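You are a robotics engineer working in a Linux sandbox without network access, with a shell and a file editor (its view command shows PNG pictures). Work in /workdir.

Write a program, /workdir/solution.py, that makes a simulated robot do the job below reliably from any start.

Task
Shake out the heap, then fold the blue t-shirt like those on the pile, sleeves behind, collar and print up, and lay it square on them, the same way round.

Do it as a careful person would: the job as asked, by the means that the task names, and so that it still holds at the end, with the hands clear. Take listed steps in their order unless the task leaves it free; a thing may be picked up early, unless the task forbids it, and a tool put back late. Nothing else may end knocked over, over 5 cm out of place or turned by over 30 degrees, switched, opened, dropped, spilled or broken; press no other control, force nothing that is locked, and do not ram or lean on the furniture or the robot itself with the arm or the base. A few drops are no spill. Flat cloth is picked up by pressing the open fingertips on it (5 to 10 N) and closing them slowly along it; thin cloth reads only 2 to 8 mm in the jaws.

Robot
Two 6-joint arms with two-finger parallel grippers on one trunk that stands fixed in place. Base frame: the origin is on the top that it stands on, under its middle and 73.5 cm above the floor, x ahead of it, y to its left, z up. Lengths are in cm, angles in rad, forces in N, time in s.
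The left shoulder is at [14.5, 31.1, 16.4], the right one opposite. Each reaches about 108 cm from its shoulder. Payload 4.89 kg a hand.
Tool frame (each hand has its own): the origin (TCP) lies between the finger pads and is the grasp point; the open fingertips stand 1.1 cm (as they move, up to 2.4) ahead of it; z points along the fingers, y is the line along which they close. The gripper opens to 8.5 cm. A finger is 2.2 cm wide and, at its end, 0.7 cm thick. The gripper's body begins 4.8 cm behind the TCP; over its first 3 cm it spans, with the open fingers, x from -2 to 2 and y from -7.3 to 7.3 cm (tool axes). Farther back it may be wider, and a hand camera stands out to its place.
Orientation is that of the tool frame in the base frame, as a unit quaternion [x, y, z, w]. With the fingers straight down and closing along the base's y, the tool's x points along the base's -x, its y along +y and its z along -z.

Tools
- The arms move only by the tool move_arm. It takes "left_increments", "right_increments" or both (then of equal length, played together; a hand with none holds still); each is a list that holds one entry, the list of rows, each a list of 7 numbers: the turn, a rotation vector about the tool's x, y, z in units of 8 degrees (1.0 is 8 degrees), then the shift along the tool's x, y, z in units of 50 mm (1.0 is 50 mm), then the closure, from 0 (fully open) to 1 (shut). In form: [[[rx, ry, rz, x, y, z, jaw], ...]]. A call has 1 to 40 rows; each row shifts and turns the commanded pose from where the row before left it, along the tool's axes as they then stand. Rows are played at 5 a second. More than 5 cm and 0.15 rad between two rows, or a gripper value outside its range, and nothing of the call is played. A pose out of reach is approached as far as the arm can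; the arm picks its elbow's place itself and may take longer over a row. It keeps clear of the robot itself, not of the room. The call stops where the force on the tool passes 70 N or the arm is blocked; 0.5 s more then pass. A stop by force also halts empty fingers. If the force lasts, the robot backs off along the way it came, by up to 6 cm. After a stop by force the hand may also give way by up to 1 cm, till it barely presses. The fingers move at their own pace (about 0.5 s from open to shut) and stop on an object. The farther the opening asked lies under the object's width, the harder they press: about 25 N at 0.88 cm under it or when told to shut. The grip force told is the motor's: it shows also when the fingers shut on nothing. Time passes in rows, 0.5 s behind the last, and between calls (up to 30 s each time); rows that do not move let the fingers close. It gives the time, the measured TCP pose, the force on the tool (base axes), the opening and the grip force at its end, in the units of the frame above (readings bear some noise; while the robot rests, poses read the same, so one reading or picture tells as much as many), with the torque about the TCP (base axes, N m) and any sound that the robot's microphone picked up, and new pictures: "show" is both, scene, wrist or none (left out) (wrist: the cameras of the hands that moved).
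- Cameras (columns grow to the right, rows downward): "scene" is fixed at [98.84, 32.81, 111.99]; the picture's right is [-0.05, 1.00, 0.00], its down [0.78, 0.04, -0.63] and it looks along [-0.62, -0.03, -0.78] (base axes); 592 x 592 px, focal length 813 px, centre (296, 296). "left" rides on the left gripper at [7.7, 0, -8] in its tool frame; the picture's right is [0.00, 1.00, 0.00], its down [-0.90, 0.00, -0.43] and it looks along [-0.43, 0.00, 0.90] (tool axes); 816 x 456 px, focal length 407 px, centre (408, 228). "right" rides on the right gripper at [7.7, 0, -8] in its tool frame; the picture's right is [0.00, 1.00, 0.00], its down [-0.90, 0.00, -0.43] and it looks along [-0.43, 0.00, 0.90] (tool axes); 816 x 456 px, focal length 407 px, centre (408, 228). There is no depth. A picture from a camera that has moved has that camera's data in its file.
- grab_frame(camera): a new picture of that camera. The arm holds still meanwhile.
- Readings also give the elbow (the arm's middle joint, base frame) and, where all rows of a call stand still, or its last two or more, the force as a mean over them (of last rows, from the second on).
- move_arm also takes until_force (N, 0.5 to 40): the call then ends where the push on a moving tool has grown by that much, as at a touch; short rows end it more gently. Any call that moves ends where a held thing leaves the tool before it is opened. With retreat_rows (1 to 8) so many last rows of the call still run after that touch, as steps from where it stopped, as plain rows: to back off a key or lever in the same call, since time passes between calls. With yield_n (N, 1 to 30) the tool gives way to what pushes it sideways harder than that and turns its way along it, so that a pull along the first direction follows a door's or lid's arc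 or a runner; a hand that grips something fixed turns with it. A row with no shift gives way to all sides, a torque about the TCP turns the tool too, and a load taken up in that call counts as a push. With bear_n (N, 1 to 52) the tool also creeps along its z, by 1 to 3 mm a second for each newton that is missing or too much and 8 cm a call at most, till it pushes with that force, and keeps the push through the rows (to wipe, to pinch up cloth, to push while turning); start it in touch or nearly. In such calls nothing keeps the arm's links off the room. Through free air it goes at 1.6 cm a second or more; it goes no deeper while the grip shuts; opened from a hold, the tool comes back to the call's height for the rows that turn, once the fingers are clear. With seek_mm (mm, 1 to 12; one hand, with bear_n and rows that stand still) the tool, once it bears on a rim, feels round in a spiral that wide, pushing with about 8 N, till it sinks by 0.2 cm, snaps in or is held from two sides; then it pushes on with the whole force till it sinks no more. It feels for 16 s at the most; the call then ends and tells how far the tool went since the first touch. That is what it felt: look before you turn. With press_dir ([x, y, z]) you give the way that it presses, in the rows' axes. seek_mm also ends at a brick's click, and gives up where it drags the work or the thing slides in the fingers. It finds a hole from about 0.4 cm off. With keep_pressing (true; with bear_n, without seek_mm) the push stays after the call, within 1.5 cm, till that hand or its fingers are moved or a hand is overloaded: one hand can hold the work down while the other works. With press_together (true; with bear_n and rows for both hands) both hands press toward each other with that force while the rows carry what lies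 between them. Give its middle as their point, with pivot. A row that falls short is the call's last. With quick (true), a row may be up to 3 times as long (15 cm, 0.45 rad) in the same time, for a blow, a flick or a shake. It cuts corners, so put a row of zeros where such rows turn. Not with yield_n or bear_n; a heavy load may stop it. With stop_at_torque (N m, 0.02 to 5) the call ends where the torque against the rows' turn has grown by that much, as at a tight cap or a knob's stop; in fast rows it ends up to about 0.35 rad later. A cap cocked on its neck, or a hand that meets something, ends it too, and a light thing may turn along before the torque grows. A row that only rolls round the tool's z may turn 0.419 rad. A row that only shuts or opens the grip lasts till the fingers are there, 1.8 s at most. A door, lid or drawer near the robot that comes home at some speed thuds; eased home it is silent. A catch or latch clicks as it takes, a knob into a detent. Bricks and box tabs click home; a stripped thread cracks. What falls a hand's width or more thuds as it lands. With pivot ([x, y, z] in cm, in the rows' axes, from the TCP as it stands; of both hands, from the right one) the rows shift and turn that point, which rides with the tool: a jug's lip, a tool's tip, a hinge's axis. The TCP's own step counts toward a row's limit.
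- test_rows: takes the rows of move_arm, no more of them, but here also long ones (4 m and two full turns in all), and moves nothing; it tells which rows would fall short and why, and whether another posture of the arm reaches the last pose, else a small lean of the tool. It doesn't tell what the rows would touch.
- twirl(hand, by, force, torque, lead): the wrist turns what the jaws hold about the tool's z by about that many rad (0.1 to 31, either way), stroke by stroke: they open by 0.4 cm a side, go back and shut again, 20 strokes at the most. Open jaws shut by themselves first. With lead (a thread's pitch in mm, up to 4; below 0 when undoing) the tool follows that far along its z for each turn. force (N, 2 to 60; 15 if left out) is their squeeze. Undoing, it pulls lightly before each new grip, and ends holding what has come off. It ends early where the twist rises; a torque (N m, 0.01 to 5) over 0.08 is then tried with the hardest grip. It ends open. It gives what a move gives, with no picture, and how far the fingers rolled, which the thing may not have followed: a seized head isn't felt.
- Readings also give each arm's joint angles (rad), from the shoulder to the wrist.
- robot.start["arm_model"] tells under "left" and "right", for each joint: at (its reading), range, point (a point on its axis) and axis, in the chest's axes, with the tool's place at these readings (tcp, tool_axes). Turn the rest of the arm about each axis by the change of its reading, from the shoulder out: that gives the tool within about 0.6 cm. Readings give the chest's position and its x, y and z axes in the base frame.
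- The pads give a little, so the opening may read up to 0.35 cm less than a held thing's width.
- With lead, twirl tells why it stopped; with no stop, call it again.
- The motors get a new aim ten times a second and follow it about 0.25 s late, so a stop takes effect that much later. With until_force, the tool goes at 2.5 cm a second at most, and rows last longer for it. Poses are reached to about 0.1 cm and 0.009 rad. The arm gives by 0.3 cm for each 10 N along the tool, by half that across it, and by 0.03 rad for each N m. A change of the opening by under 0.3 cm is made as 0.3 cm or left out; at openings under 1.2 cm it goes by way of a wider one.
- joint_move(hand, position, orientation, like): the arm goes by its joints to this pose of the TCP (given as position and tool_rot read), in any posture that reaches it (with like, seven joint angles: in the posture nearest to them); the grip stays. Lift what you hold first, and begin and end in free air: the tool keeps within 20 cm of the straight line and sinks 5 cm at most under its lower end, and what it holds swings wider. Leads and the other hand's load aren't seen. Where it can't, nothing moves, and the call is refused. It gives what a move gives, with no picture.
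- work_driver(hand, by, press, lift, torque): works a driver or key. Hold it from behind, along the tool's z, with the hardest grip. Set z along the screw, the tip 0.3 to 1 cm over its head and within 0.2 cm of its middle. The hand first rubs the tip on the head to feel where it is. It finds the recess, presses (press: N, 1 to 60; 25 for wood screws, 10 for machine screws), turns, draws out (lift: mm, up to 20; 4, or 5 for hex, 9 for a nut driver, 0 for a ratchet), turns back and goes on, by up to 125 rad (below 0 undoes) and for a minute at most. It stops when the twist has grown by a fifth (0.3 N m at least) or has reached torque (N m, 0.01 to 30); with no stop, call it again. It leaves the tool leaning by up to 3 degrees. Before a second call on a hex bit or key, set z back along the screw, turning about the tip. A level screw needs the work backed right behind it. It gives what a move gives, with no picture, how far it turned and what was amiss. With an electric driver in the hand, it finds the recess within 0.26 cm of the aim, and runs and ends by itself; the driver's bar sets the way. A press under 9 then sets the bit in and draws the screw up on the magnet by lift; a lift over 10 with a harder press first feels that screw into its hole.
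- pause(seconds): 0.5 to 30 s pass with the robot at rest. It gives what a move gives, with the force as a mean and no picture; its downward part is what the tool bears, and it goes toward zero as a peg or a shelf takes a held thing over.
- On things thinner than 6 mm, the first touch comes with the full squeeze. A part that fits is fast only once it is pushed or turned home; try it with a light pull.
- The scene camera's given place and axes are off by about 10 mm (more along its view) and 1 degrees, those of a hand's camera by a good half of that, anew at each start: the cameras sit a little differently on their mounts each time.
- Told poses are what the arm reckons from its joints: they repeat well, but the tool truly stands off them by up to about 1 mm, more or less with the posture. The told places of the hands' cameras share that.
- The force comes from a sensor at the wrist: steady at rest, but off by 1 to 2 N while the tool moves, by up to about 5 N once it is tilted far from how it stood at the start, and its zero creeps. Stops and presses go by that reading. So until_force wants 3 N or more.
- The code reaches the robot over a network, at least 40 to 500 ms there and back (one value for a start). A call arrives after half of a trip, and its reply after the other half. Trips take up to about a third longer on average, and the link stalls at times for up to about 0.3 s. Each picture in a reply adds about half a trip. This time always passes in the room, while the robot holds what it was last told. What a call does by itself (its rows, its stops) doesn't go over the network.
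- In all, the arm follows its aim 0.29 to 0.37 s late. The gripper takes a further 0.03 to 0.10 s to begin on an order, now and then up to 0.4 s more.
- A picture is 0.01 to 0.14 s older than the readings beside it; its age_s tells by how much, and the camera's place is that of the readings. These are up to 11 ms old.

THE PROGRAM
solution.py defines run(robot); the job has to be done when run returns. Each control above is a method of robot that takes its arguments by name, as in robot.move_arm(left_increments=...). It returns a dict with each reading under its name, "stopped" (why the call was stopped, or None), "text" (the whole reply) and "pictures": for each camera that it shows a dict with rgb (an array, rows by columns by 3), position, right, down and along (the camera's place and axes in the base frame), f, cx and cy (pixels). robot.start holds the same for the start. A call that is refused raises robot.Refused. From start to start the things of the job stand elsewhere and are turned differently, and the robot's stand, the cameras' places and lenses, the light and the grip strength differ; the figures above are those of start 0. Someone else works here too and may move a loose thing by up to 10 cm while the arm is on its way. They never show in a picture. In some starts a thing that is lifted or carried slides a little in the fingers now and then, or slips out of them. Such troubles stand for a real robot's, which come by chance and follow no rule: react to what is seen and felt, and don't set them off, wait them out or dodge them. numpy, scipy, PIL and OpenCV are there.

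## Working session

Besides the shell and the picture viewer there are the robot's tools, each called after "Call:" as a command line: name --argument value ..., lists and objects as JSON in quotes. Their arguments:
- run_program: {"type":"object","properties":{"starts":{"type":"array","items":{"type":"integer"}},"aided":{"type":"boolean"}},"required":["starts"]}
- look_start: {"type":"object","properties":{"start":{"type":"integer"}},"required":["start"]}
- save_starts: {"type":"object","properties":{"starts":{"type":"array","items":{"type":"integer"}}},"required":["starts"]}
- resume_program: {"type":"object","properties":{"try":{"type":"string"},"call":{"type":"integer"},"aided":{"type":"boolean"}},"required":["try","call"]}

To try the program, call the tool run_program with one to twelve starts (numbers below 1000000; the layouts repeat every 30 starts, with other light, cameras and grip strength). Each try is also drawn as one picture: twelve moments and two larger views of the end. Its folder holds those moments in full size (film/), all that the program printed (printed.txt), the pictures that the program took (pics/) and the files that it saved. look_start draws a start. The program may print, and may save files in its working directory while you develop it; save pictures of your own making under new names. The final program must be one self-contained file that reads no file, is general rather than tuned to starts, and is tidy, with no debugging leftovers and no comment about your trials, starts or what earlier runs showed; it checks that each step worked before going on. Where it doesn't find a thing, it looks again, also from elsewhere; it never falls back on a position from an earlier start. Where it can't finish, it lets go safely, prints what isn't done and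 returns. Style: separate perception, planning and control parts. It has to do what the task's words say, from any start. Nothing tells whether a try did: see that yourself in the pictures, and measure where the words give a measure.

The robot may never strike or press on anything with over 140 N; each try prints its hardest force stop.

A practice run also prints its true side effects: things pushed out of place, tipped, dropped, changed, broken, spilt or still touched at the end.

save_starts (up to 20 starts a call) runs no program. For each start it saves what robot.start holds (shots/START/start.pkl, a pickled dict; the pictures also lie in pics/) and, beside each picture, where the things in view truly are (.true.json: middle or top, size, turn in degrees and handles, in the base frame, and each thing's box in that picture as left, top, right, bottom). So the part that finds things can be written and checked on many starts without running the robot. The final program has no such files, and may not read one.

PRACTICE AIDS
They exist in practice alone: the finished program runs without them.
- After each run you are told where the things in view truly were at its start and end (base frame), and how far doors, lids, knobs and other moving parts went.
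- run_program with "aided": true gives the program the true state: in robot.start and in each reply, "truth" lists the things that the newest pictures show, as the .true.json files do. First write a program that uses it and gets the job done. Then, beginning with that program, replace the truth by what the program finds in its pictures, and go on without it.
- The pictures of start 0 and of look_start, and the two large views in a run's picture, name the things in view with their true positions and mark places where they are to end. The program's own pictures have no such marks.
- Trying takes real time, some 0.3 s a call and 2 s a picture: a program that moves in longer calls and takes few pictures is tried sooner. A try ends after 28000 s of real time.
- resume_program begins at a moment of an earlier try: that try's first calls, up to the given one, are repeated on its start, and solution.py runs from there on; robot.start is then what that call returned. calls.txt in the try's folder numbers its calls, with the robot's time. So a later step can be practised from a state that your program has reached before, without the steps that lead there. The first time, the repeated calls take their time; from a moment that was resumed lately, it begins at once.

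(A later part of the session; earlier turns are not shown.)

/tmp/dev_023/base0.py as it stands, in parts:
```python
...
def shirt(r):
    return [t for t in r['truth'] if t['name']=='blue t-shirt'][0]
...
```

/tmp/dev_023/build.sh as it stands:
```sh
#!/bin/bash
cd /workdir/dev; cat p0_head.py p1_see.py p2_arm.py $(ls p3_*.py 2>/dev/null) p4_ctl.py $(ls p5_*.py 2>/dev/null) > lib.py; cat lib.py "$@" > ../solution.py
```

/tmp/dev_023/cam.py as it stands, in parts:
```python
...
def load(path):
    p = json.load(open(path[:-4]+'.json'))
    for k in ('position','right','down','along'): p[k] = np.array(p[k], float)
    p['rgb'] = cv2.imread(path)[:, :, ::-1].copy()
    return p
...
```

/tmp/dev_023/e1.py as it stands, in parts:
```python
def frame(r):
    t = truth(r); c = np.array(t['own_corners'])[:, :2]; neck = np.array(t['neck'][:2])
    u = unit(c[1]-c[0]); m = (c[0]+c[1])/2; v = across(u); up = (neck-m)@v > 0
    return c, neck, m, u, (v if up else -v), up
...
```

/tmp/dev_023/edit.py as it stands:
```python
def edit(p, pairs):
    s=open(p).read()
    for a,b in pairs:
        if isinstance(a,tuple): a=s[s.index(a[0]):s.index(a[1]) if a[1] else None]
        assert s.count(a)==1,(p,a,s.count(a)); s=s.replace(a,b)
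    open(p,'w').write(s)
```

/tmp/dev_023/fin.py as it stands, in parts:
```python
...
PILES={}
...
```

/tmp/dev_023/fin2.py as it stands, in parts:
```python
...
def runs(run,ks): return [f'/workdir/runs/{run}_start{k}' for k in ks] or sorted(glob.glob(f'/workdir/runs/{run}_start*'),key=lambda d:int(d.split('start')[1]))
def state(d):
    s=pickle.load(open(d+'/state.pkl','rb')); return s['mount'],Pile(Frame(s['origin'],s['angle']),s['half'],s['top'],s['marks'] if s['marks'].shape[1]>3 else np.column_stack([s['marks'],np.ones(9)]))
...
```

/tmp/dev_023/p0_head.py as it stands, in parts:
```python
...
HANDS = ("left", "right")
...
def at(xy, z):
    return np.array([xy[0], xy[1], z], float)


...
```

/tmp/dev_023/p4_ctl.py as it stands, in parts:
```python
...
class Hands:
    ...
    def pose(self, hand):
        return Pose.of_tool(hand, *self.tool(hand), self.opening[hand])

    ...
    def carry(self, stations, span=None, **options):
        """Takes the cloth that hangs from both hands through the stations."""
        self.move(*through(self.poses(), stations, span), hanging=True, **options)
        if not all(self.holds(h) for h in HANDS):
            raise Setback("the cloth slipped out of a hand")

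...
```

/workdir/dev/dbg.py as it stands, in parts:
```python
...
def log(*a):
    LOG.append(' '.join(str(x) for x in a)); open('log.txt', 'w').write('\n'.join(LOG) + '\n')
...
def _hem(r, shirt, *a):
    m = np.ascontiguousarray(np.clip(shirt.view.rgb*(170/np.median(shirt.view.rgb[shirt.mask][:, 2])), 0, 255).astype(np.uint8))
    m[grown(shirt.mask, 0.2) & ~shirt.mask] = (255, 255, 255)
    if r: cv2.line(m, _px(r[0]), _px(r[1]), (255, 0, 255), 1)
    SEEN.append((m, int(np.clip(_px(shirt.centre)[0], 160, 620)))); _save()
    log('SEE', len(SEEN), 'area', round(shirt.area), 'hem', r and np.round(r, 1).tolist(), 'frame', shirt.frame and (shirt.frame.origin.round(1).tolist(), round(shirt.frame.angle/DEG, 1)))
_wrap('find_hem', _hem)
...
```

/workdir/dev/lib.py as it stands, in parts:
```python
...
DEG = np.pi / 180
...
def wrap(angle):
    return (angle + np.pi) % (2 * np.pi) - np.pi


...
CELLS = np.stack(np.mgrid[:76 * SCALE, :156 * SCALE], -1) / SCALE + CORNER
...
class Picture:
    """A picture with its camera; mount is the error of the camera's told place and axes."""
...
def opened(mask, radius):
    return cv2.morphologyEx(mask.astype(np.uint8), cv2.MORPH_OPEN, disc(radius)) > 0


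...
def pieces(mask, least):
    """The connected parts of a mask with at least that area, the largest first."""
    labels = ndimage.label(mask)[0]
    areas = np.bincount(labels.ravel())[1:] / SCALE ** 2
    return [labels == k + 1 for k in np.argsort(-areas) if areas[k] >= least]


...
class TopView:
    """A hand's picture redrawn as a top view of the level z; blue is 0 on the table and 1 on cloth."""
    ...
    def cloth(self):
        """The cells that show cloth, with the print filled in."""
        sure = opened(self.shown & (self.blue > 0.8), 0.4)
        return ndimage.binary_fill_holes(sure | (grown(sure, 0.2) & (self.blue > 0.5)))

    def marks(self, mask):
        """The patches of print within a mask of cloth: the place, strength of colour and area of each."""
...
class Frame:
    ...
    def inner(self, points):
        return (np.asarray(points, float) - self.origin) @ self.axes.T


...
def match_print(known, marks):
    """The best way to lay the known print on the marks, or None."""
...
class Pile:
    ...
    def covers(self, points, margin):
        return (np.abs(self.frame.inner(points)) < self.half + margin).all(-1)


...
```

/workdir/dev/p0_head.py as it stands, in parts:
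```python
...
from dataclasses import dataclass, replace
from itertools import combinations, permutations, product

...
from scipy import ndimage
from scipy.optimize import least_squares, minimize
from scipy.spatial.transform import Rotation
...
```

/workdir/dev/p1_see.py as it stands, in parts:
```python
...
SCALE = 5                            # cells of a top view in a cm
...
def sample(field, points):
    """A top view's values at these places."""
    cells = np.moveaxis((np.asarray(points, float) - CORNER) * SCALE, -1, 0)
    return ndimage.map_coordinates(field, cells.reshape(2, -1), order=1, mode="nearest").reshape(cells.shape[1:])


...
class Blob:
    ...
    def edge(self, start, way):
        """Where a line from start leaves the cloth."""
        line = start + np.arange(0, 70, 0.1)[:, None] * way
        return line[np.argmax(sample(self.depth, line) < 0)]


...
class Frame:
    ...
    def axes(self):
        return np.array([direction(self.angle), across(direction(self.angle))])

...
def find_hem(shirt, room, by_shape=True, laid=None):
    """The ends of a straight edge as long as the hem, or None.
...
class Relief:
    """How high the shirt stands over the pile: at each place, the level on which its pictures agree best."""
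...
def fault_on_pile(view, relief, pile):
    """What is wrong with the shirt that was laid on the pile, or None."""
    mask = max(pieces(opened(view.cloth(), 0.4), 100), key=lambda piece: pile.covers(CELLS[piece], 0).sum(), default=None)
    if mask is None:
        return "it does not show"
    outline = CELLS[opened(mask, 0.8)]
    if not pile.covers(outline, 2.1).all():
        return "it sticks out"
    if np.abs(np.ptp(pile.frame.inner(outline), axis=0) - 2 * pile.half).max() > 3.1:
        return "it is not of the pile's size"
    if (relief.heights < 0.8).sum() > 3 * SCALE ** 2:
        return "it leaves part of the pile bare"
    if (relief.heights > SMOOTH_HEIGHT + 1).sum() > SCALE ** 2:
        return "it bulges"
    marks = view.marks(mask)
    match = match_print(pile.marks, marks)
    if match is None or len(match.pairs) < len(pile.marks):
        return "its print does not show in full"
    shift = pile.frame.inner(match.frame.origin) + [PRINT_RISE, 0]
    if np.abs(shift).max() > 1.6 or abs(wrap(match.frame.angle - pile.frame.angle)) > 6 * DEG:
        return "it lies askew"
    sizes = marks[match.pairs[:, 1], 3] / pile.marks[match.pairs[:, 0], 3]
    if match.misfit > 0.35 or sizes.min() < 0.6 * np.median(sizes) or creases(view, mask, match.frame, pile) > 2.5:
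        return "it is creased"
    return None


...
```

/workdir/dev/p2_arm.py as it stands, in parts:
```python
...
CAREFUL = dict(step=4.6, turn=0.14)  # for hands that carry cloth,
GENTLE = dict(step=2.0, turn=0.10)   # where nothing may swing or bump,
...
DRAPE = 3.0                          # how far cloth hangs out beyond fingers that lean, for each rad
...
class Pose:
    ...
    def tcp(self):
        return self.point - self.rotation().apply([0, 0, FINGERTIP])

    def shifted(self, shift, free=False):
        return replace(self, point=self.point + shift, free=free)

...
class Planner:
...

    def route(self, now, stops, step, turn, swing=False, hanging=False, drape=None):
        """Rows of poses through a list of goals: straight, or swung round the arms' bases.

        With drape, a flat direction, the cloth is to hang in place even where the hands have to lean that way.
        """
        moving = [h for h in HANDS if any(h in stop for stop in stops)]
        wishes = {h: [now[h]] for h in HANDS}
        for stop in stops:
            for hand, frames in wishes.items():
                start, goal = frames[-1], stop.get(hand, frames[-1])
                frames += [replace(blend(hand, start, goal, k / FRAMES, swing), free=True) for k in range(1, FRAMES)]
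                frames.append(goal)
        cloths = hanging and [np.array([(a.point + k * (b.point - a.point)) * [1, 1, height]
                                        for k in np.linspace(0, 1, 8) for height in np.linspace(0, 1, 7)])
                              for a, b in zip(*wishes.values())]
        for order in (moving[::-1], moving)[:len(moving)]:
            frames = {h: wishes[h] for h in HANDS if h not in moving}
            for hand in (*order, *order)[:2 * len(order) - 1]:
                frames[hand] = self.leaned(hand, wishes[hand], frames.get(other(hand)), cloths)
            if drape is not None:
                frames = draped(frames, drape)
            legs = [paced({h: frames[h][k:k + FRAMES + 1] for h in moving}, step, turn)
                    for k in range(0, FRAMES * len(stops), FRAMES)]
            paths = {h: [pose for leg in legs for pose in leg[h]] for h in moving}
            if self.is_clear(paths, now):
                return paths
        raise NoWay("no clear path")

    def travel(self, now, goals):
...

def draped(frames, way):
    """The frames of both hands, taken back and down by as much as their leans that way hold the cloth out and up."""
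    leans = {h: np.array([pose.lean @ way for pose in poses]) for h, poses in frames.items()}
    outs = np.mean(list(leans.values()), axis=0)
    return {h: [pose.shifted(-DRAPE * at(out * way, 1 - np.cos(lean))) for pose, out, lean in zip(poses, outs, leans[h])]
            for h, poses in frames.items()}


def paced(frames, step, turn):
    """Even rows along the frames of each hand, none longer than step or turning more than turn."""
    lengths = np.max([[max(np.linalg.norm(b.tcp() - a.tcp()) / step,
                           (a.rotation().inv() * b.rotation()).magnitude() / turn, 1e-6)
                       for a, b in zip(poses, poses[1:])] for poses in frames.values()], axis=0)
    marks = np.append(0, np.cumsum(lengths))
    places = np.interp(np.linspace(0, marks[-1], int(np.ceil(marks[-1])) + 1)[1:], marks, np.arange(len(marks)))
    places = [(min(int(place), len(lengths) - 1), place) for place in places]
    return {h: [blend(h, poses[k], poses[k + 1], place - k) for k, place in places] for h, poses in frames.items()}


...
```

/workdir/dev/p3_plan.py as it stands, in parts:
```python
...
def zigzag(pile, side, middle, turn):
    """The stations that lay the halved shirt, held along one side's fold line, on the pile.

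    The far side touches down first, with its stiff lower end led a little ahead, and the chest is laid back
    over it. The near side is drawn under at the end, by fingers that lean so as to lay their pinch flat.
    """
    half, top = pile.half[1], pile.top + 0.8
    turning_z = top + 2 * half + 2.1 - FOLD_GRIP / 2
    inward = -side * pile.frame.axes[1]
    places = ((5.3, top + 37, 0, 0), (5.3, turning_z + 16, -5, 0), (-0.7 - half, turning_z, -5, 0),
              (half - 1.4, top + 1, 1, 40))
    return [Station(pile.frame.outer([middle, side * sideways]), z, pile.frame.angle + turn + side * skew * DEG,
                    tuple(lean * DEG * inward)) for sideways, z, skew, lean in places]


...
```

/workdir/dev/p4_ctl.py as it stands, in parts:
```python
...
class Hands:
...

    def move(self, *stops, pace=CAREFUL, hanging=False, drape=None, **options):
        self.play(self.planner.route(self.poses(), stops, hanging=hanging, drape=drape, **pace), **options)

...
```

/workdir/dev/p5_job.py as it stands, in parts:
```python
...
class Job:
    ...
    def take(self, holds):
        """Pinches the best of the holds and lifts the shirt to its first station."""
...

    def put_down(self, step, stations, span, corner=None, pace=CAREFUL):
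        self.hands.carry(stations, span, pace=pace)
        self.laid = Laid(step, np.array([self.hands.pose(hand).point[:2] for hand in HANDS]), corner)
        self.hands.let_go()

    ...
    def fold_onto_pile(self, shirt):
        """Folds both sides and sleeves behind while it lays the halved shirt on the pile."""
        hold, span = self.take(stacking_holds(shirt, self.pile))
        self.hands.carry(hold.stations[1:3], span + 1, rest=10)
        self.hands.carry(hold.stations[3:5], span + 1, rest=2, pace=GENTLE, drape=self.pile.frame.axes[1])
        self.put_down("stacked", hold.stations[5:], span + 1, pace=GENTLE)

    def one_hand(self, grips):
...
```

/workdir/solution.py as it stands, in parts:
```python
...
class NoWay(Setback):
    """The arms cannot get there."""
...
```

View /workdir/pics/m.png

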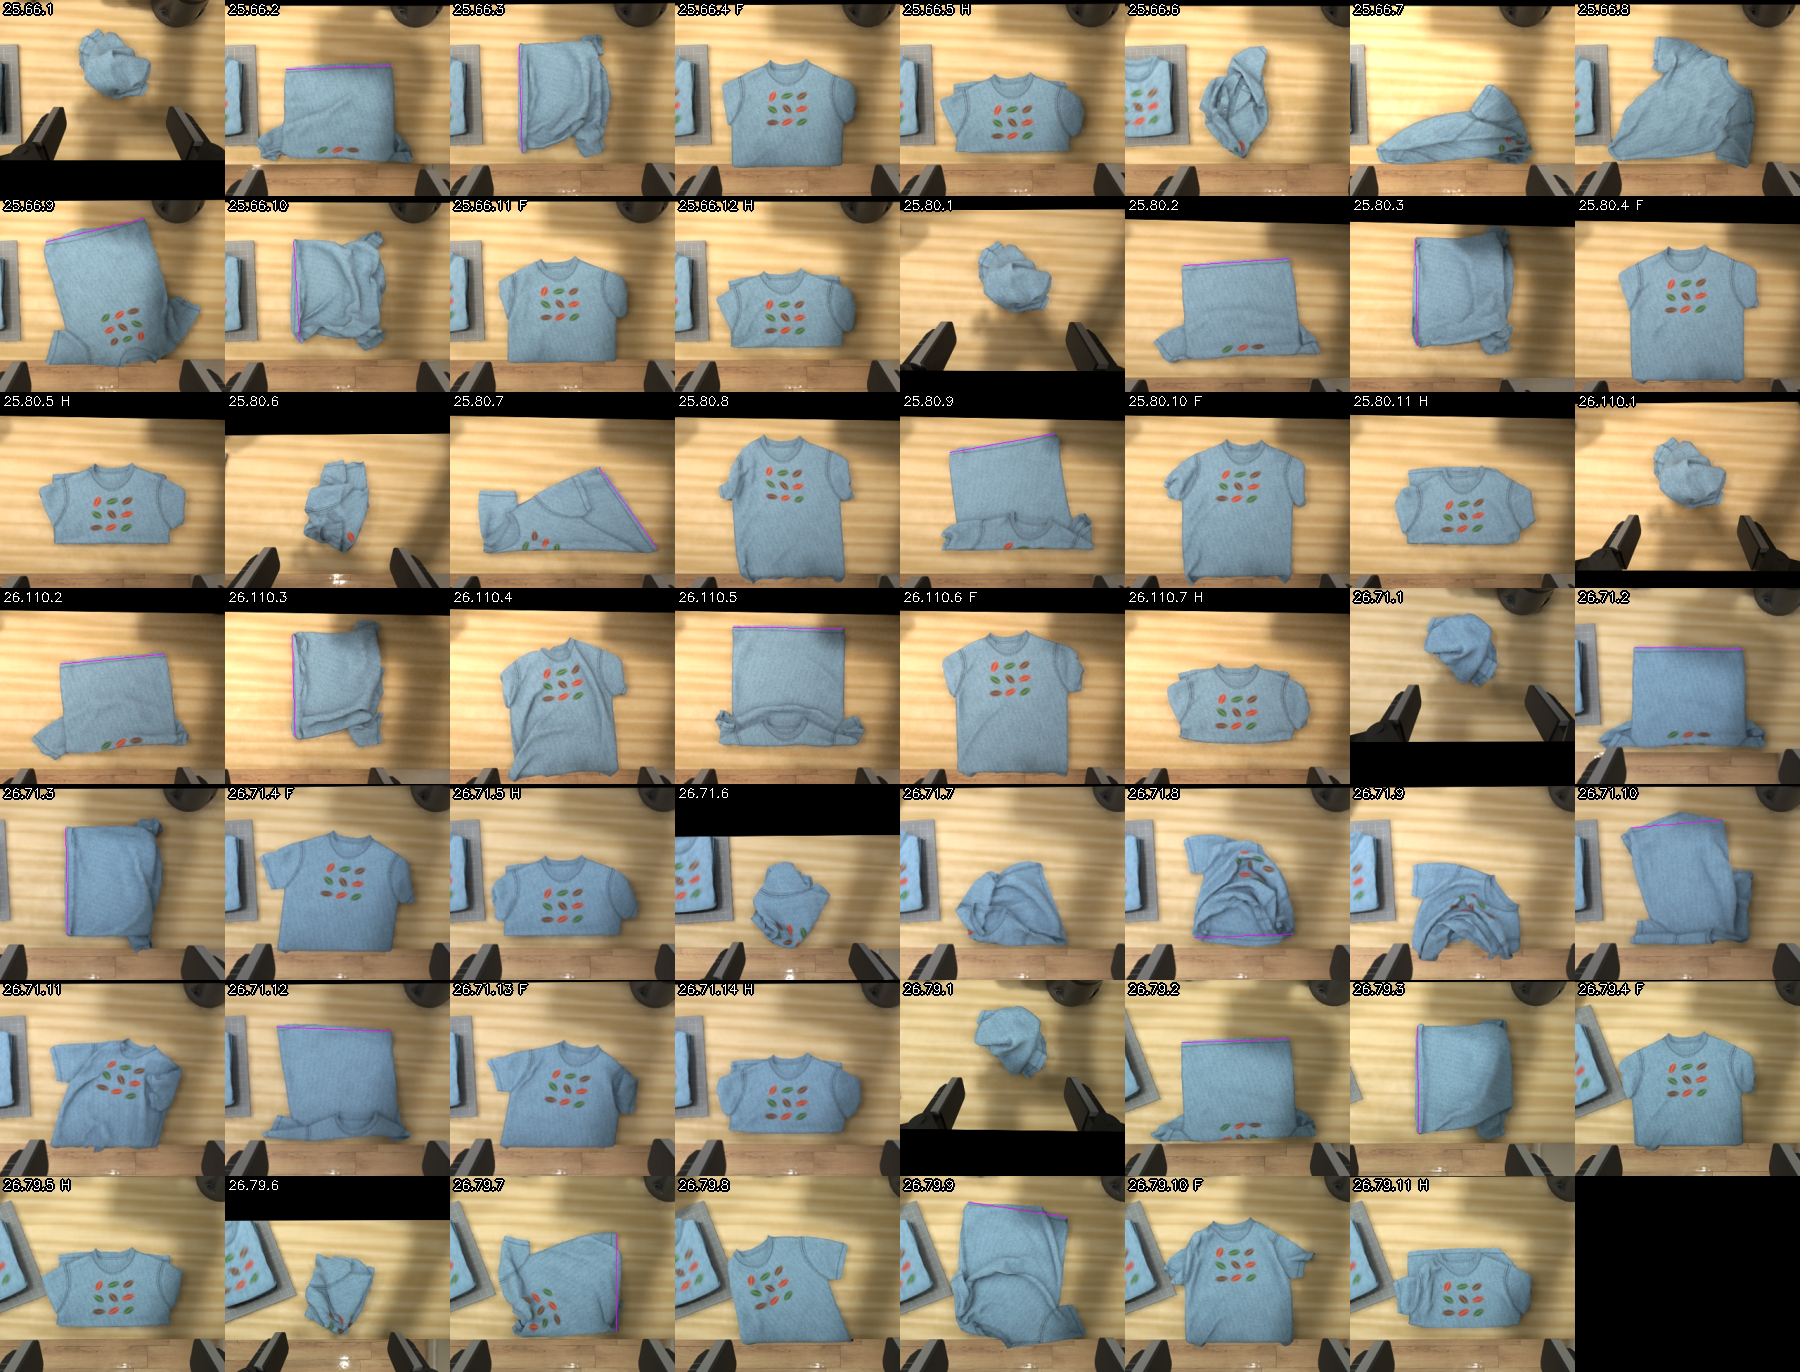

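```bash
cd /workdir && cat > /tmp/t22.py <<'EOF'
import sys,re; sys.path.insert(0,'/workdir/dev')
from looks import *
from fin2 import runs
R=[]
for run in sys.argv[1:]:
  for d in runs(run,[]):
    mount,pile=state(d); F=pile.frame; L=open(d+'/log.txt').read().split('\n'); mv=[]; got=None
    for i,l in enumerate(L):
        if 'move_arm' in l:
            P=[np.array(eval(x)) for x in re.findall(r'\| (\[.*?\]) F',l)]; w=[float(x) for x in re.findall(r' w([-0-9.]+) ',l)]
            mv.append((P,w))
        if l.startswith('HALVED True'): got='wait'
        if l.startswith('INSPECT') and got:
            n=l.split()[1]; got=None
            k=max(j for j,(P,w) in enumerate(mv) if max(w)<1.2)
            X=pickle.load(open(f'{d}/x_s{n}.pkl','rb')); v=TopView(Picture(X[2],mount),6.8); mask=max(pieces(opened(v.cloth(),0.4),100),key=lambda p:pile.covers(CELLS[p],0).sum())
            m=match_print(pile.marks,v.marks(mask))
            q=lambda k: np.array(sorted([[*F.inner(p[:2]),p[2]] for p in mv[k][0]]))
            e,t=q(k),q(k-1); leftcollar=F.inner(mv[k][0][0][:2])[0]<0
            a=wrap(m.frame.angle-F.angle)/DEG; o=F.inner(m.frame.origin)
            print(run,d.split('start')[1].rjust(3),'L' if leftcollar else 'R','end',e.round(1).tolist(),'turn',t.round(1).tolist(),'| dS %.1f dZturn %.1f | angle %.1f'%(e[1,1]-e[0,1],t[1,2]-t[0,2],a),o.round(1)); R.append((e[1,1]-e[0,1],a,e[:,1].mean()-(0.8 if run=='025' else 0),o[1]-(0.8 if run=='025' else 0)))
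R=np.array(R); print(np.polyfit(R[:,0],R[:,1],1),np.corrcoef(R[:,0],R[:,1])[0,1],np.polyfit(R[:,2],R[:,3],1),np.corrcoef(R[:,2],R[:,3])[0,1])
EOF
python3 /tmp/t22.py 025 026
```

```text
025  60 R end [[-7.9, 10.0, 7.7], [10.4, 10.5, 7.5]] turn [[-7.5, -7.9, 25.0], [11.0, -9.2, 24.5]] | dS 0.4 dZturn -0.5 | angle 0.7 [-0.   1.2]
025  61 L end [[-8.7, 9.9, 7.5], [9.8, 10.3, 7.6]] turn [[-8.9, -10.6, 25.1], [9.6, -12.1, 25.1]] | dS 0.4 dZturn 0.0 | angle 0.6 [-0.   1.1]
025  62 R end [[-8.9, 10.0, 7.8], [10.4, 10.1, 8.0]] turn [[-8.9, -9.5, 25.2], [10.4, -11.5, 25.1]] | dS 0.1 dZturn -0.1 | angle -0.7 [-0.3  1.4]
025  63 R end [[-9.1, 9.9, 8.0], [10.4, 9.8, 8.2]] turn [[-8.5, -9.8, 25.4], [10.8, -11.9, 25.3]] | dS -0.1 dZturn -0.1 | angle -1.4 [-0.4  1.4]
025  64 R end [[-8.4, 9.3, 8.0], [10.1, 9.8, 7.8]] turn [[-7.9, -10.7, 24.8], [10.7, -12.1, 24.2]] | dS 0.5 dZturn -0.6 | angle 0.3 [-0.   1.2]
025  65 L end [[-8.6, 10.2, 7.5], [9.9, 9.9, 8.0]] turn [[-9.1, -10.0, 25.1], [9.6, -11.7, 25.3]] | dS -0.2 dZturn 0.2 | angle 0.4 [-0.6  1.4]
025  66 R end [[-8.6, 9.8, 7.4], [9.9, 9.9, 7.5]] turn [[-7.8, -10.5, 24.7], [10.5, -11.1, 24.3]] | dS 0.1 dZturn -0.4 | angle -0.0 [-0.4  0.6]
025  66 R end [[-8.7, 9.8, 7.4], [9.8, 10.1, 7.6]] turn [[-7.8, -10.5, 24.7], [10.7, -11.1, 24.2]] | dS 0.3 dZturn -0.5 | angle -0.5 [-0.3  1.1]
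025  67 L end [[-9.2, 9.6, 8.4], [9.4, 10.2, 8.0]] turn [[-9.2, -11.2, 25.7], [9.3, -12.3, 25.8]] | dS 0.6 dZturn 0.1 | angle 1.2 [-0.1  1. ]
025  68 L end [[-9.2, 9.6, 8.6], [9.5, 10.3, 8.4]] turn [[-9.2, -11.1, 26.0], [9.6, -12.3, 26.0]] | dS 0.7 dZturn 0.0 | angle 0.6 [-0.9  1.4]
025  74 R end [[-8.8, 9.9, 7.4], [10.1, 10.3, 7.2]] turn [[-7.7, -10.4, 24.6], [10.3, -10.2, 24.3]] | dS 0.3 dZturn -0.3 | angle -1.0 [-0.3  1.1]
025  80 R end [[-7.7, 9.3, 8.4], [10.3, 10.9, 7.2]] turn [[-8.3, -10.4, 26.1], [8.8, -9.2, 24.6]] | dS 1.6 dZturn -1.5 | angle 6.4 [0.7 0.9]
025  80 R end [[-8.1, 9.4, 8.4], [10.1, 11.0, 7.4]] turn [[-8.5, -10.1, 26.3], [8.6, -9.1, 24.8]] | dS 1.6 dZturn -1.5 | angle 2.0 [-0.1  1.2]
025  87 R end [[-7.9, 8.5, 8.3], [10.2, 10.5, 7.3]] turn [[-8.5, -11.2, 25.4], [9.6, -10.7, 25.1]] | dS 1.9 dZturn -0.3 | angle 3.6 [-0.2  1. ]
026  69 R end [[-8.5, 8.9, 7.8], [10.2, 8.9, 7.8]] turn [[-8.1, -9.1, 25.0], [10.6, -11.0, 24.6]] | dS -0.0 dZturn -0.4 | angle 2.0 [-0.5  0.2]
026  70 R end [[-9.3, 9.1, 7.8], [9.5, 9.3, 8.1]] turn [[-8.9, -7.7, 25.0], [10.2, -10.2, 25.0]] | dS 0.2 dZturn 0.0 | angle 0.0 [-0.3  0.3]
026  71 R end [[-9.3, 9.1, 7.8], [9.5, 9.3, 7.9]] turn [[-8.1, -8.2, 25.1], [10.1, -8.5, 24.0]] | dS 0.2 dZturn -1.1 | angle -1.0 [-1.   0.4]
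026  71 L end [[-9.7, 9.2, 8.0], [8.9, 9.3, 7.8]] turn [[-9.6, -6.9, 24.9], [9.1, -8.1, 24.7]] | dS 0.1 dZturn -0.2 | angle -1.7 [-1.   0.8]
026  72 R end [[-9.5, 9.2, 8.0], [9.5, 9.2, 8.4]] turn [[-9.3, -8.3, 25.5], [9.7, -10.3, 25.3]] | dS 0.0 dZturn -0.2 | angle -0.7 [-1.2  0.7]
026  73 R end [[-9.0, 9.1, 7.5], [10.0, 9.4, 7.7]] turn [[-8.0, -9.0, 24.9], [10.9, -10.4, 24.6]] | dS 0.4 dZturn -0.3 | angle 1.8 [-1.3  0.2]
026  75 R end [[-9.1, 8.6, 8.1], [9.6, 8.9, 8.2]] turn [[-8.5, -9.3, 25.2], [10.5, -11.4, 24.7]] | dS 0.3 dZturn -0.5 | angle 1.8 [-0.4 -0. ]
026  76 L end [[-8.7, 9.3, 7.3], [9.1, 8.9, 8.0]] turn [[-9.3, -8.1, 24.8], [9.1, -10.3, 25.0]] | dS -0.4 dZturn 0.2 | angle 4.5 [-0.2  0.6]
026  77 L end [[-9.5, 9.2, 7.8], [9.2, 9.4, 7.8]] turn [[-10.3, -8.1, 25.3], [8.9, -9.3, 25.1]] | dS 0.2 dZturn -0.2 | angle -2.6 [-0.6  0.9]
026  78 L end [[-9.5, 9.0, 7.7], [9.2, 9.3, 7.8]] turn [[-9.5, -6.9, 24.8], [9.4, -8.4, 24.5]] | dS 0.3 dZturn -0.3 | angle -0.3 [-1.1  0.3]
026  79 L end [[-8.8, 9.3, 7.5], [9.6, 8.9, 7.9]] turn [[-9.4, -8.0, 24.8], [9.3, -10.3, 25.1]] | dS -0.4 dZturn 0.3 | angle -5.0 [-0.6  1.1]
026  79 L end [[-10.0, 9.3, 7.4], [9.2, 8.9, 8.0]] turn [[-10.7, -7.4, 24.6], [8.8, -10.1, 25.0]] | dS -0.3 dZturn 0.4 | angle -1.8 [-0.3  0.4]
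026 110 R end [[-8.3, 8.5, 8.2], [9.4, 10.2, 7.2]] turn [[-8.9, -8.6, 26.0], [8.3, -8.0, 23.7]] | dS 1.7 dZturn -2.3 | angle 4.4 [-0.   0.4]
026 117 R end [[-7.9, 7.7, 8.2], [9.8, 9.7, 7.3]] turn [[-8.5, -8.9, 25.2], [9.5, -9.2, 24.8]] | dS 2.1 dZturn -0.4 | angle 4.8 [ 0.5 -0.3]
[ 2.48183158 -0.4604227 ] 0.6981225097720459 [ 0.57695984 -4.87632202] 0.388170124015576
```

```bash
cd /workdir && python3 - <<'EOF'
import sys; sys.path.insert(0,'dev')
from edit import edit
edit('dev/p0_head.py',[("from itertools import","from functools import partial\nfrom itertools import")])
edit('dev/p2_arm.py',[("hanging=False, drape=None):","hanging=False, correct=None):"),
("""        With drape, a flat direction, the cloth is to hang in place even where the hands have to lean that way.
""","""        correct takes the frames as planned and as wished, and makes up for the leans that the hands had to take.
"""),
("""            if drape is not None:
                frames = draped(frames, drape)
""","""            if correct:
                frames = correct(frames, wishes)
"""),
(("def draped(frames, way):","def paced(frames"),'''def keep_hanging_line(way, frames, wishes):
    """Takes both hands back and down by as much as their leans that way hold the cloth out and up."""
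    leans = {h: [(pose.lean - wish.lean) @ way for pose, wish in zip(frames[h], wishes[h])] for h in HANDS}
    outs = np.mean(list(leans.values()), axis=0)
    return {h: [pose.shifted(-DRAPE * at(out * way, 1 - np.cos(lean))) for pose, out, lean in zip(frames[h], outs, leans[h])]
            for h in HANDS}


def keep_pinched_line(way, frames, wishes):
    """Shifts each hand that way till the ridge of cloth between its pads lies where it was wished."""
    return {h: [pose.shifted(at((wish.tcp() - pose.tcp())[:2] @ way * way, 0)) for pose, wish in zip(frames[h], wishes[h])]
            for h in HANDS}


''')])
edit('dev/p4_ctl.py',[("hanging=False, drape=None, **options):","hanging=False, correct=None, **options):"),("hanging=hanging, drape=drape,","hanging=hanging, correct=correct,")])
edit('dev/p5_job.py',[("""corner=None, pace=CAREFUL):
        self.hands.carry(stations, span, pace=pace)""","""corner=None, **options):
        self.hands.carry(stations, span, **options)"""),
("""        self.hands.carry(hold.stations[1:3], span + 1, rest=10)
        self.hands.carry(hold.stations[3:5], span + 1, rest=2, pace=GENTLE, drape=self.pile.frame.axes[1])
        self.put_down("stacked", hold.stations[5:], span + 1, pace=GENTLE)
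""","""        sideways, taut = self.pile.frame.axes[1], span + 1
        self.hands.carry(hold.stations[1:3], taut, rest=10)
        self.hands.carry(hold.stations[3:5], taut, rest=2, pace=GENTLE, correct=partial(keep_hanging_line, sideways))
        self.put_down("stacked", hold.stations[5:], taut, pace=GENTLE, correct=partial(keep_pinched_line, sideways))
""")])
edit('dev/p3_plan.py',[("""((5.3, top + 37, 0, 0), (5.3, turning_z + 16, -5, 0), (-0.7 - half, turning_z, -5, 0),""","""((4.8, top + 37, 0, 0), (4.8, turning_z + 16, -8, 0), (-1.2 - half, turning_z, -8, 0),""")])
edit('dev/p1_see.py',[("- 2 * pile.half).max() > 3.1","- 2 * pile.half).max() > 3.4")])
EOF
bash dev/build.sh dbg.py x7.py; python3 dev/dry.py 20 27 16 15 | awk 'NR%9==4 || NR%9==8 || NR%9==0'; python3 - <<'EOF'
import sys,glob; sys.path.insert(0,'/workdir/dev')
from looks import *
from fin2 import runs
from fin import PILES
print(sorted(PILES))
for run in ('025','026'):
  for d in runs(run,[]):
    mount,pile=state(d); f=sorted(glob.glob(d+'/x_s*.pkl'))[-1]; P=pickle.load(open(f,'rb')); pics=[Picture(x,mount) for x in P[:3]]
    v=TopView(pics[2],pile.top+1.8); mask=max(pieces(opened(v.cloth(),0.4),100),key=lambda p:pile.covers(CELLS[p],0).sum()); o=pile.frame.inner(CELLS[opened(mask,0.8)])
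    print(run,d.split('start')[1],(np.ptp(o,axis=0)-2*pile.half).round(1),(-o.min(0)-pile.half).round(1),(o.max(0)-pile.half).round(1),fault_on_pile(v,Relief(pics,pile),pile))
EOF
```

```text
18 {'left': ([8.9, -10.1], 22, [17.0, -68.0]), 'right': ([-9.2, -7.6], 23, [-12.0, 7.0])}
12 {'left': ([9.0, 7.6], 6, [-17.0, -55.0]), 'right': ([-9.3, 8.6], 6, [-17.0, -13.0])}
20 185 16 shirt shaken out | shirt turned | shirt laid flat | shirt halved | shirt stacked
18 {'left': ([8.9, -11.1], 23, [-29.0, -29.0]), 'right': ([-9.2, -8.5], 23, [-9.0, 5.0])}
12 {'left': ([9.0, 8.2], 6, [-45.0, -37.0]), 'right': ([-9.3, 8.2], 6, [-26.0, -25.0])}
27 153 12 shirt shaken out | shirt laid flat | shirt halved | shirt stacked
17 {'left': ([-9.3, -8.7], 23, [15.0, -17.0]), 'right': ([8.9, -11.3], 23, [0.0, 0.0])}
13 {'left': ([-9.3, 7.4], 6, [-4.0, -49.0]), 'right': ([9.0, 8.4], 6, [-5.0, -27.0])}
16 132 11 shirt shaken out | shirt laid flat | shirt halved | shirt stacked
15 {'left': ([8.9, -12.0], 23, [-38.0, 13.0]), 'right': ([-9.3, -9.4], 23, [-22.0, -3.0])}
13 {'left': ([9.0, 8.6], 6, [-15.0, -24.0]), 'right': ([-9.3, 8.1], 6, [-6.0, -27.0])}
15 134 14 shirt shaken out | shirt laid flat | shirt halved | shirt stacked
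[0, 1, 2, 3, 4, 5, 6, 7, 8, 9, 10, 11, 12, 13, 14, 15, 16, 17, 18, 19, 20, 22, 23, 24, 25, 26, 27, 28, 29]
025 60 [1.1 3.4] [0.4 1.8] [0.6 1.5] None
025 61 [1.2 3.1] [0.  1.9] [1.2 1.2] None
025 62 [2.2 3. ] [1.  1.5] [1.1 1.5] None
025 63 [1.5 3.9] [0.6 2.2] [0.8 1.8] it sticks out
025 64 [0.8 2.9] [0.3 1.5] [0.5 1.4] None
025 65 [1.1 3.5] [0.8 2. ] [0.3 1.5] it is not of the pile's size
025 66 [1.4 3.4] [1.2 2.1] [0.2 1.3] it is not of the pile's size
025 67 [2.6 3.1] [1.1 1.7] [1.4 1.4] None
025 68 [1.  4.1] [0.8 2.2] [0.2 1.9] it sticks out
025 74 [1.2 2.8] [1.1 1.6] [0.1 1.2] None
025 80 [1.6 2.5] [0.6 1.2] [1.  1.3] None
025 87 [1.4 3. ] [0.8 1.7] [0.6 1.3] None
026 69 [1.8 2.1] [1.3 1.5] [0.5 0.5] None
026 70 [1.6 1.9] [1.1 1.3] [0.5 0.6] None
026 71 [1.3 2.4] [1.  1.3] [0.3 1.1] None
026 72 [1.2 2.4] [1.4 1.2] [-0.2  1.2] None
026 73 [1.3 2. ] [1.1 1.2] [0.2 0.8] None
026 75 [1.4 1.9] [1.  1.4] [0.5 0.5] None
026 76 [2.8 2.4] [1.4 1.5] [1.4 0.8] None
026 77 [1.3 2.3] [0.7 1.4] [0.5 1. ] None
026 78 [1.9 1.5] [1.5 1. ] [0.4 0.5] None
026 79 [1.2 2.2] [1.4 1.2] [-0.2  1. ] None
026 110 [1.8 2. ] [0.1 1.4] [1.7 0.6] None
026 117 [1.5 1.4] [0.1 1. ] [1.4 0.4] None
```

```bash
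cd /workdir && python3 - <<'EOF'
import sys; sys.path.insert(0,'dev')
from edit import edit
edit('dev/p2_arm.py',[("""        raise NoWay("no clear path")
""","""        if correct:
            return self.route(now, stops, step, turn, swing, hanging)
        raise NoWay("no clear path")
""")])
EOF
bash dev/build.sh; nproc; awk 'length>120{print FILENAME": "FNR": "length}' solution.py; python3 -m pyflakes solution.py 2>&1 | head; seq 0 29 | OMP_NUM_THREADS=1 OPENBLAS_NUM_THREADS=1 xargs -P 4 -n 3 python3 dev/dry.py 2>&1 | sort -n
```

```text
2
solution.py: 401: 121
solution.py: 408: 121
solution.py: 490: 122
solution.py: 645: 121
solution.py: 842: 125
solution.py: 848: 123
solution.py: 998: 121
solution.py: 1435: 123
python3.13: No module named pyflakes
0 156 33 shirt shaken out | shirt turned | shirt laid flat | shirt halved | shirt stacked
1 171 32 shirt shaken out | shirt turned | shirt laid flat | shirt halved | shirt stacked
2 133 25 shirt shaken out | shirt laid flat | shirt halved | shirt stacked
3 158 29 shirt shaken out | shirt turned | shirt laid flat | shirt halved | shirt stacked
4 156 30 shirt shaken out | shirt turned | shirt laid flat | shirt halved | shirt stacked
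5 155 30 shirt shaken out | shirt turned | shirt laid flat | shirt halved | shirt stacked
6 156 32 shirt shaken out | shirt turned | shirt laid flat | shirt halved | shirt stacked
7 129 24 shirt shaken out | shirt laid flat | shirt halved | shirt stacked
8 129 26 shirt shaken out | shirt laid flat | shirt halved | shirt stacked
9 156 27 shirt shaken out | shirt turned | shirt laid flat | shirt halved | shirt stacked
10 131 25 shirt shaken out | shirt laid flat | shirt halved | shirt stacked
11 131 29 shirt shaken out | shirt laid flat | shirt halved | shirt stacked
12 157 30 shirt shaken out | shirt turned | shirt laid flat | shirt halved | shirt stacked
13 131 30 shirt shaken out | shirt laid flat | shirt halved | shirt stacked
14 130 30 shirt shaken out | shirt laid flat | shirt halved | shirt stacked
15 132 26 shirt shaken out | shirt laid flat | shirt halved | shirt stacked
16 130 23 shirt shaken out | shirt laid flat | shirt halved | shirt stacked
17 129 35 shirt shaken out | shirt laid flat | shirt halved | shirt stacked
18 158 34 shirt shaken out | shirt turned | shirt laid flat | shirt halved | shirt stacked
19 130 30 shirt shaken out | shirt laid flat | shirt halved | shirt stacked
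20 181 43 shirt shaken out | shirt turned | shirt laid flat | shirt halved | shirt stacked
21 131 28 shirt shaken out | shirt laid flat | shirt halved | shirt stacked
22 131 35 shirt shaken out | shirt laid flat | shirt halved | shirt stacked
23 155 39 shirt shaken out | shirt turned | shirt laid flat | shirt halved | shirt stacked
24 131 25 shirt shaken out | shirt laid flat | shirt halved | shirt stacked
25 132 14 shirt shaken out | shirt laid flat | shirt halved | shirt stacked
26 156 14 shirt shaken out | shirt turned | shirt laid flat | shirt halved | shirt stacked
27 150 27 shirt shaken out | shirt laid flat | shirt halved | shirt stacked
28 158 17 shirt shaken out | shirt turned | shirt laid flat | shirt halved | shirt stacked
29 154 16 shirt shaken out | shirt turned | shirt laid flat | shirt halved | shirt stacked
```

```bash
cd /workdir && awk 'length>120{print FNR": "$0}' solution.py; python3 - <<'EOF'
import ast,re,collections
src=open('/workdir/solution.py').read(); t=ast.parse(src)
names=collections.Counter(re.findall(r'[A-Za-z_][A-Za-z_0-9]*',src))
defs=set()
for n in ast.walk(t):
    if isinstance(n,(ast.FunctionDef,ast.ClassDef)): defs.add(n.name)
    if isinstance(n,ast.Name) and isinstance(n.ctx,ast.Store): defs.add(n.id)
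    if isinstance(n,ast.Attribute) and isinstance(n.ctx,ast.Store): defs.add(n.attr)
    if isinstance(n,ast.alias): defs.add(n.asname or n.name)
print('once only:',[d for d in defs if names[d]<2])
for f in ast.walk(t):
    if isinstance(f,ast.FunctionDef):
        loads={n.id for n in ast.walk(f) if isinstance(n,ast.Name) and isinstance(n.ctx,ast.Load)}
        un=[a.arg for a in f.args.args if a.arg not in loads and a.arg!='self']+[n.id for n in ast.walk(f) if isinstance(n,ast.Name) and isinstance(n.ctx,ast.Store) and n.id not in loads and n.id!='_']
        if un: print(f.name,un)
EOF
grep -n 'self.contrast\|self.area\|\.area' solution.py; grep -n '#' solution.py | grep -v '^[0-9]*:# ==' | wc -l
```

```text
401:         band = ndimage.uniform_filter1d(sample(lines, edge[:, None] + np.arange(0.8, 2.8, 0.1)[:, None] * inward), 10, 0)
408:         known = whole and laid is not None and np.linalg.norm(np.array([a, b])[:, None] - laid, axis=-1).min(0).max() < 5
490:     mask = max(pieces(opened(view.cloth(), 0.4), 100), key=lambda piece: pile.covers(CELLS[piece], 0).sum(), default=None)
645:     squares = (balls ** 2).sum(-1)[..., None] + (others ** 2).sum(-1)[..., None, :] - 2 * balls @ others.swapaxes(-1, -2)
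842:     return {h: [pose.shifted(-DRAPE * at(out * way, 1 - np.cos(lean))) for pose, out, lean in zip(frames[h], outs, leans[h])]
848:     return {h: [pose.shifted(at((wish.tcp() - pose.tcp())[:2] @ way * way, 0)) for pose, wish in zip(frames[h], wishes[h])]
998:     """Holds along either side's fold line of the halved shirt; the soft collar end gathers more, so it is held wider."""
1435:         hem = find_hem(shirt, self.room, last not in ("laid flat", "halved"), self.laid.ends if last == "turned" else None)
once only: ['minimize']
162:        self.contrast = np.median(values[values > table + 0.8 * (most - table)]) - table
163:        self.blue = (blue - table) / max(self.contrast, 0.4)
194:        self.area, self.centre = mask.sum() / SCALE ** 2, self.points.mean(0)
38
```

```bash
cd /workdir && python3 - <<'EOF'
import sys; sys.path.insert(0,'dev')
from edit import edit
edit('dev/p0_head.py',[("import least_squares, minimize","import least_squares")])
edit('dev/p1_see.py',[("""        self.contrast = np.median(values[values > table + 0.8 * (most - table)]) - table
        self.blue = (blue - table) / max(self.contrast, 0.4)""","""        contrast = np.median(values[values > table + 0.8 * (most - table)]) - table
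        self.blue = (blue - table) / max(contrast, 0.4)"""),
("        self.area, self.centre = mask.sum() / SCALE ** 2, self.points.mean(0)","        self.centre = self.points.mean(0)"),
("""        band = ndimage.uniform_filter1d(sample(lines, edge[:, None] + np.arange(0.8, 2.8, 0.1)[:, None] * inward), 10, 0)
        stitched = np.mean(band.max(1) > 2.5 * grain)
""","""        band = sample(lines, edge[:, None] + np.arange(0.8, 2.8, 0.1)[:, None] * inward)
        stitched = np.mean(ndimage.uniform_filter1d(band, 10, 0).max(1) > 2.5 * grain)
"""),
("""        known = whole and laid is not None and np.linalg.norm(np.array([a, b])[:, None] - laid, axis=-1).min(0).max() < 5
""","""        known = whole and laid is not None and all(np.linalg.norm([a, b] - end, axis=1).min() < 5 for end in laid)
"""),
("""    mask = max(pieces(opened(view.cloth(), 0.4), 100), key=lambda piece: pile.covers(CELLS[piece], 0).sum(), default=None)
    if mask is None:
        return "it does not show"
""","""    found = pieces(opened(view.cloth(), 0.4), 100)
    if not found:
        return "it does not show"
    mask = max(found, key=lambda piece: pile.covers(CELLS[piece], 0).sum())
""")])
edit('dev/p2_arm.py',[("""    squares = (balls ** 2).sum(-1)[..., None] + (others ** 2).sum(-1)[..., None, :] - 2 * balls @ others.swapaxes(-1, -2)
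""","""    products = balls @ others.swapaxes(-1, -2)
    squares = (balls ** 2).sum(-1)[..., None] + (others ** 2).sum(-1)[..., None, :] - 2 * products
"""),
("""    return {h: [pose.shifted(-DRAPE * at(out * way, 1 - np.cos(lean))) for pose, out, lean in zip(frames[h], outs, leans[h])]
            for h in HANDS}
""","""    return {h: [pose.shifted(-DRAPE * at(out * way, 1 - np.cos(lean)))
                for pose, out, lean in zip(frames[h], outs, leans[h])] for h in HANDS}
"""),
("""    return {h: [pose.shifted(at((wish.tcp() - pose.tcp())[:2] @ way * way, 0)) for pose, wish in zip(frames[h], wishes[h])]
            for h in HANDS}
""","""    return {h: [pose.shifted(at((wish.tcp() - pose.tcp())[:2] @ way * way, 0))
                for pose, wish in zip(frames[h], wishes[h])] for h in HANDS}
""")])
edit('dev/p3_plan.py',[('''"""Holds along either side's fold line of the halved shirt; the soft collar end gathers more, so it is held wider."""''','''"""Holds along either side's fold line of the halved shirt; the soft collar end gathers more and is held wider."""''')])
edit('dev/p5_job.py',[("""        hem = find_hem(shirt, self.room, last not in ("laid flat", "halved"), self.laid.ends if last == "turned" else None)
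""","""        hem = find_hem(shirt, self.room, by_shape=last not in ("laid flat", "halved"),
                       laid=self.laid.ends if last == "turned" else None)
""")])
edit('dev/dbg.py',[("round(shirt.area)","round(shirt.mask.sum()/25)")])
EOF
bash dev/build.sh; awk 'length>120{print FNR": "$0}' solution.py; python3 dev/dry.py 0 20 13j; grep -n '#' solution.py | grep -v '^[0-9]*:# ==' | cut -c1-170; cat dev/cam.py | head -20
```

```text
0 156 14 shirt shaken out | shirt turned | shirt laid flat | shirt halved | shirt stacked
20 181 19 shirt shaken out | shirt turned | shirt laid flat | shirt halved | shirt stacked
13j 158 13 shirt shaken out | shirt shaken out | shirt laid flat | shirt halved | shirt stacked
60:# Perception
63:CAMERA_PLACE = np.array([7.7, 0.0, -8.0])                                           # in the tool frame
64:CAMERA_AXES = np.array([[0, 1, 0], [-0.9027, 0, -0.4302], [-0.4302, 0, 0.9027]]).T  # right, down, along
65:OPEN_FINGERTIPS = np.array([[1.4, -3.8, 1.1], [1.4, 3.8, 1.1]])                     # their corners, with a margin
66:MOUNT_SPREAD = np.array([0.6, 0.6, 0.6, 0.012, 0.012, 0.012])                       # of a camera's place and axes
67:HEM, SHIRT_LENGTH = 32.0, 45.0       # of the shirt when it lies flat
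68:PRINT_RISE = 0.8                     # how much nearer to the collar end its print lies than the pile's
69:SMOOTH_HEIGHT = 3.3                  # how high it stands on the pile at most, when folded and smooth
70:BACK_LIMIT = -24.0                   # the arms stay in front of this
71:SCALE = 5                            # cells of a top view in a cm
72:CORNER = np.array([-4.0, -72.0])     # where its first cell lies
196:        self.depth = (inside - outside - np.where(mask, 0.5, -0.5)) / SCALE       # how far inside the outline
289:    askew = wrap(np.angle((steps ** 4).sum()) - 4 * frame.angle) / 4          # the print's rows run square to the shirt
418:DOWN, SIDEWAYS = np.array([1.0, 0.0]), np.array([0.0, 1.0])       # in a shirt's frame
528:# Planning: arm poses and paths
531:FINGERTIP = 2.3                      # from the TCP to the ends of the shut fingers
542:HOVER = 13.0                         # fingertips pass over cloth and pile at this height
543:APPROACH = 4.0                       # and come down on a pinch slowly from this one
544:BRISK = dict(step=8.0, turn=0.30)    # the longest rows for empty hands,
545:CAREFUL = dict(step=4.6, turn=0.14)  # for hands that carry cloth,
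546:GENTLE = dict(step=2.0, turn=0.10)   # where nothing may swing or bump,
547:CREEPING = dict(step=0.5, turn=0.10)  # and where a touch ends the move
548:DRAPE = 3.0                          # how far cloth hangs out beyond fingers that lean, for each rad
549:FRAMES = 6                           # checked poses on each leg of a route
558:    slack: float                     # how far the hand's yaw may be off
575:    yaw: float                       # the jaws close along direction(yaw + 90 degrees)
576:    lean: np.ndarray                 # flat vector: the way the fingers point, times the angle
578:    free: bool = False               # whether the planner may choose another lean
875:# Planning: where to hold the shirt and how to lay it down
878:WIDE_SPAN = 41.0                     # hands that get farther apart than this hold opposite ends
879:FOLD_GRIP = 5.0                      # an opening that gathers all layers of the halved shirt
890:    span: float = None               # how far apart the hands will be, if not as they pinch
1080:# Control: moving the hands
1083:PRESS = 7.0                          # N, for pinching flat cloth
1084:PAT = 4.0                            # N, for smoothing it down
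1207:# The job
1213:PILE_VIEWS = (((0, 6), -60 * DEG), ((10, 8), 60 * DEG), ((6, 0), 0.0))       # the camera's offset and the hand's yaw
1233:        self.failed = []                 # holds tried since the shirt was last lifted
import json, numpy as np, cv2
def load(path):
    p = json.load(open(path[:-4]+'.json'))
    for k in ('position','right','down','along'): p[k] = np.array(p[k], float)
    p['rgb'] = cv2.imread(path)[:, :, ::-1].copy()
    return p
def ray(p, u, v):
    return p['along'] + (u-p['cx'])/p['f']*p['right'] + (v-p['cy'])/p['f']*p['down']
def hit(p, u, v, axis=2, val=0.0):
    d = ray(p,u,v); return p['position'] + d*(val-p['position'][axis])/d[axis]
def ortho(p, z=0.5, x=(-5,65), y=(-20,70), s=8):
    X, Y = np.meshgrid(np.arange(x[0],x[1],1/s), np.arange(y[0],y[1],1/s), indexing='ij')
    D = np.stack([X,Y,np.full_like(X,z)],-1)-p['position']
    w = D@p['along']
    u = (D@p['right'])/w*p['f']+p['cx']; v=(D@p['down'])/w*p['f']+p['cy']
    return cv2.remap(p['rgb'], u.astype(np.float32), v.astype(np.float32), cv2.INTER_CUBIC)
def grid(im, x=(-5,65), y=(-20,70), s=8):
    im = im.copy()
    for a in range(-100,100,10):
        if x[0]<=a<x[1]:
```

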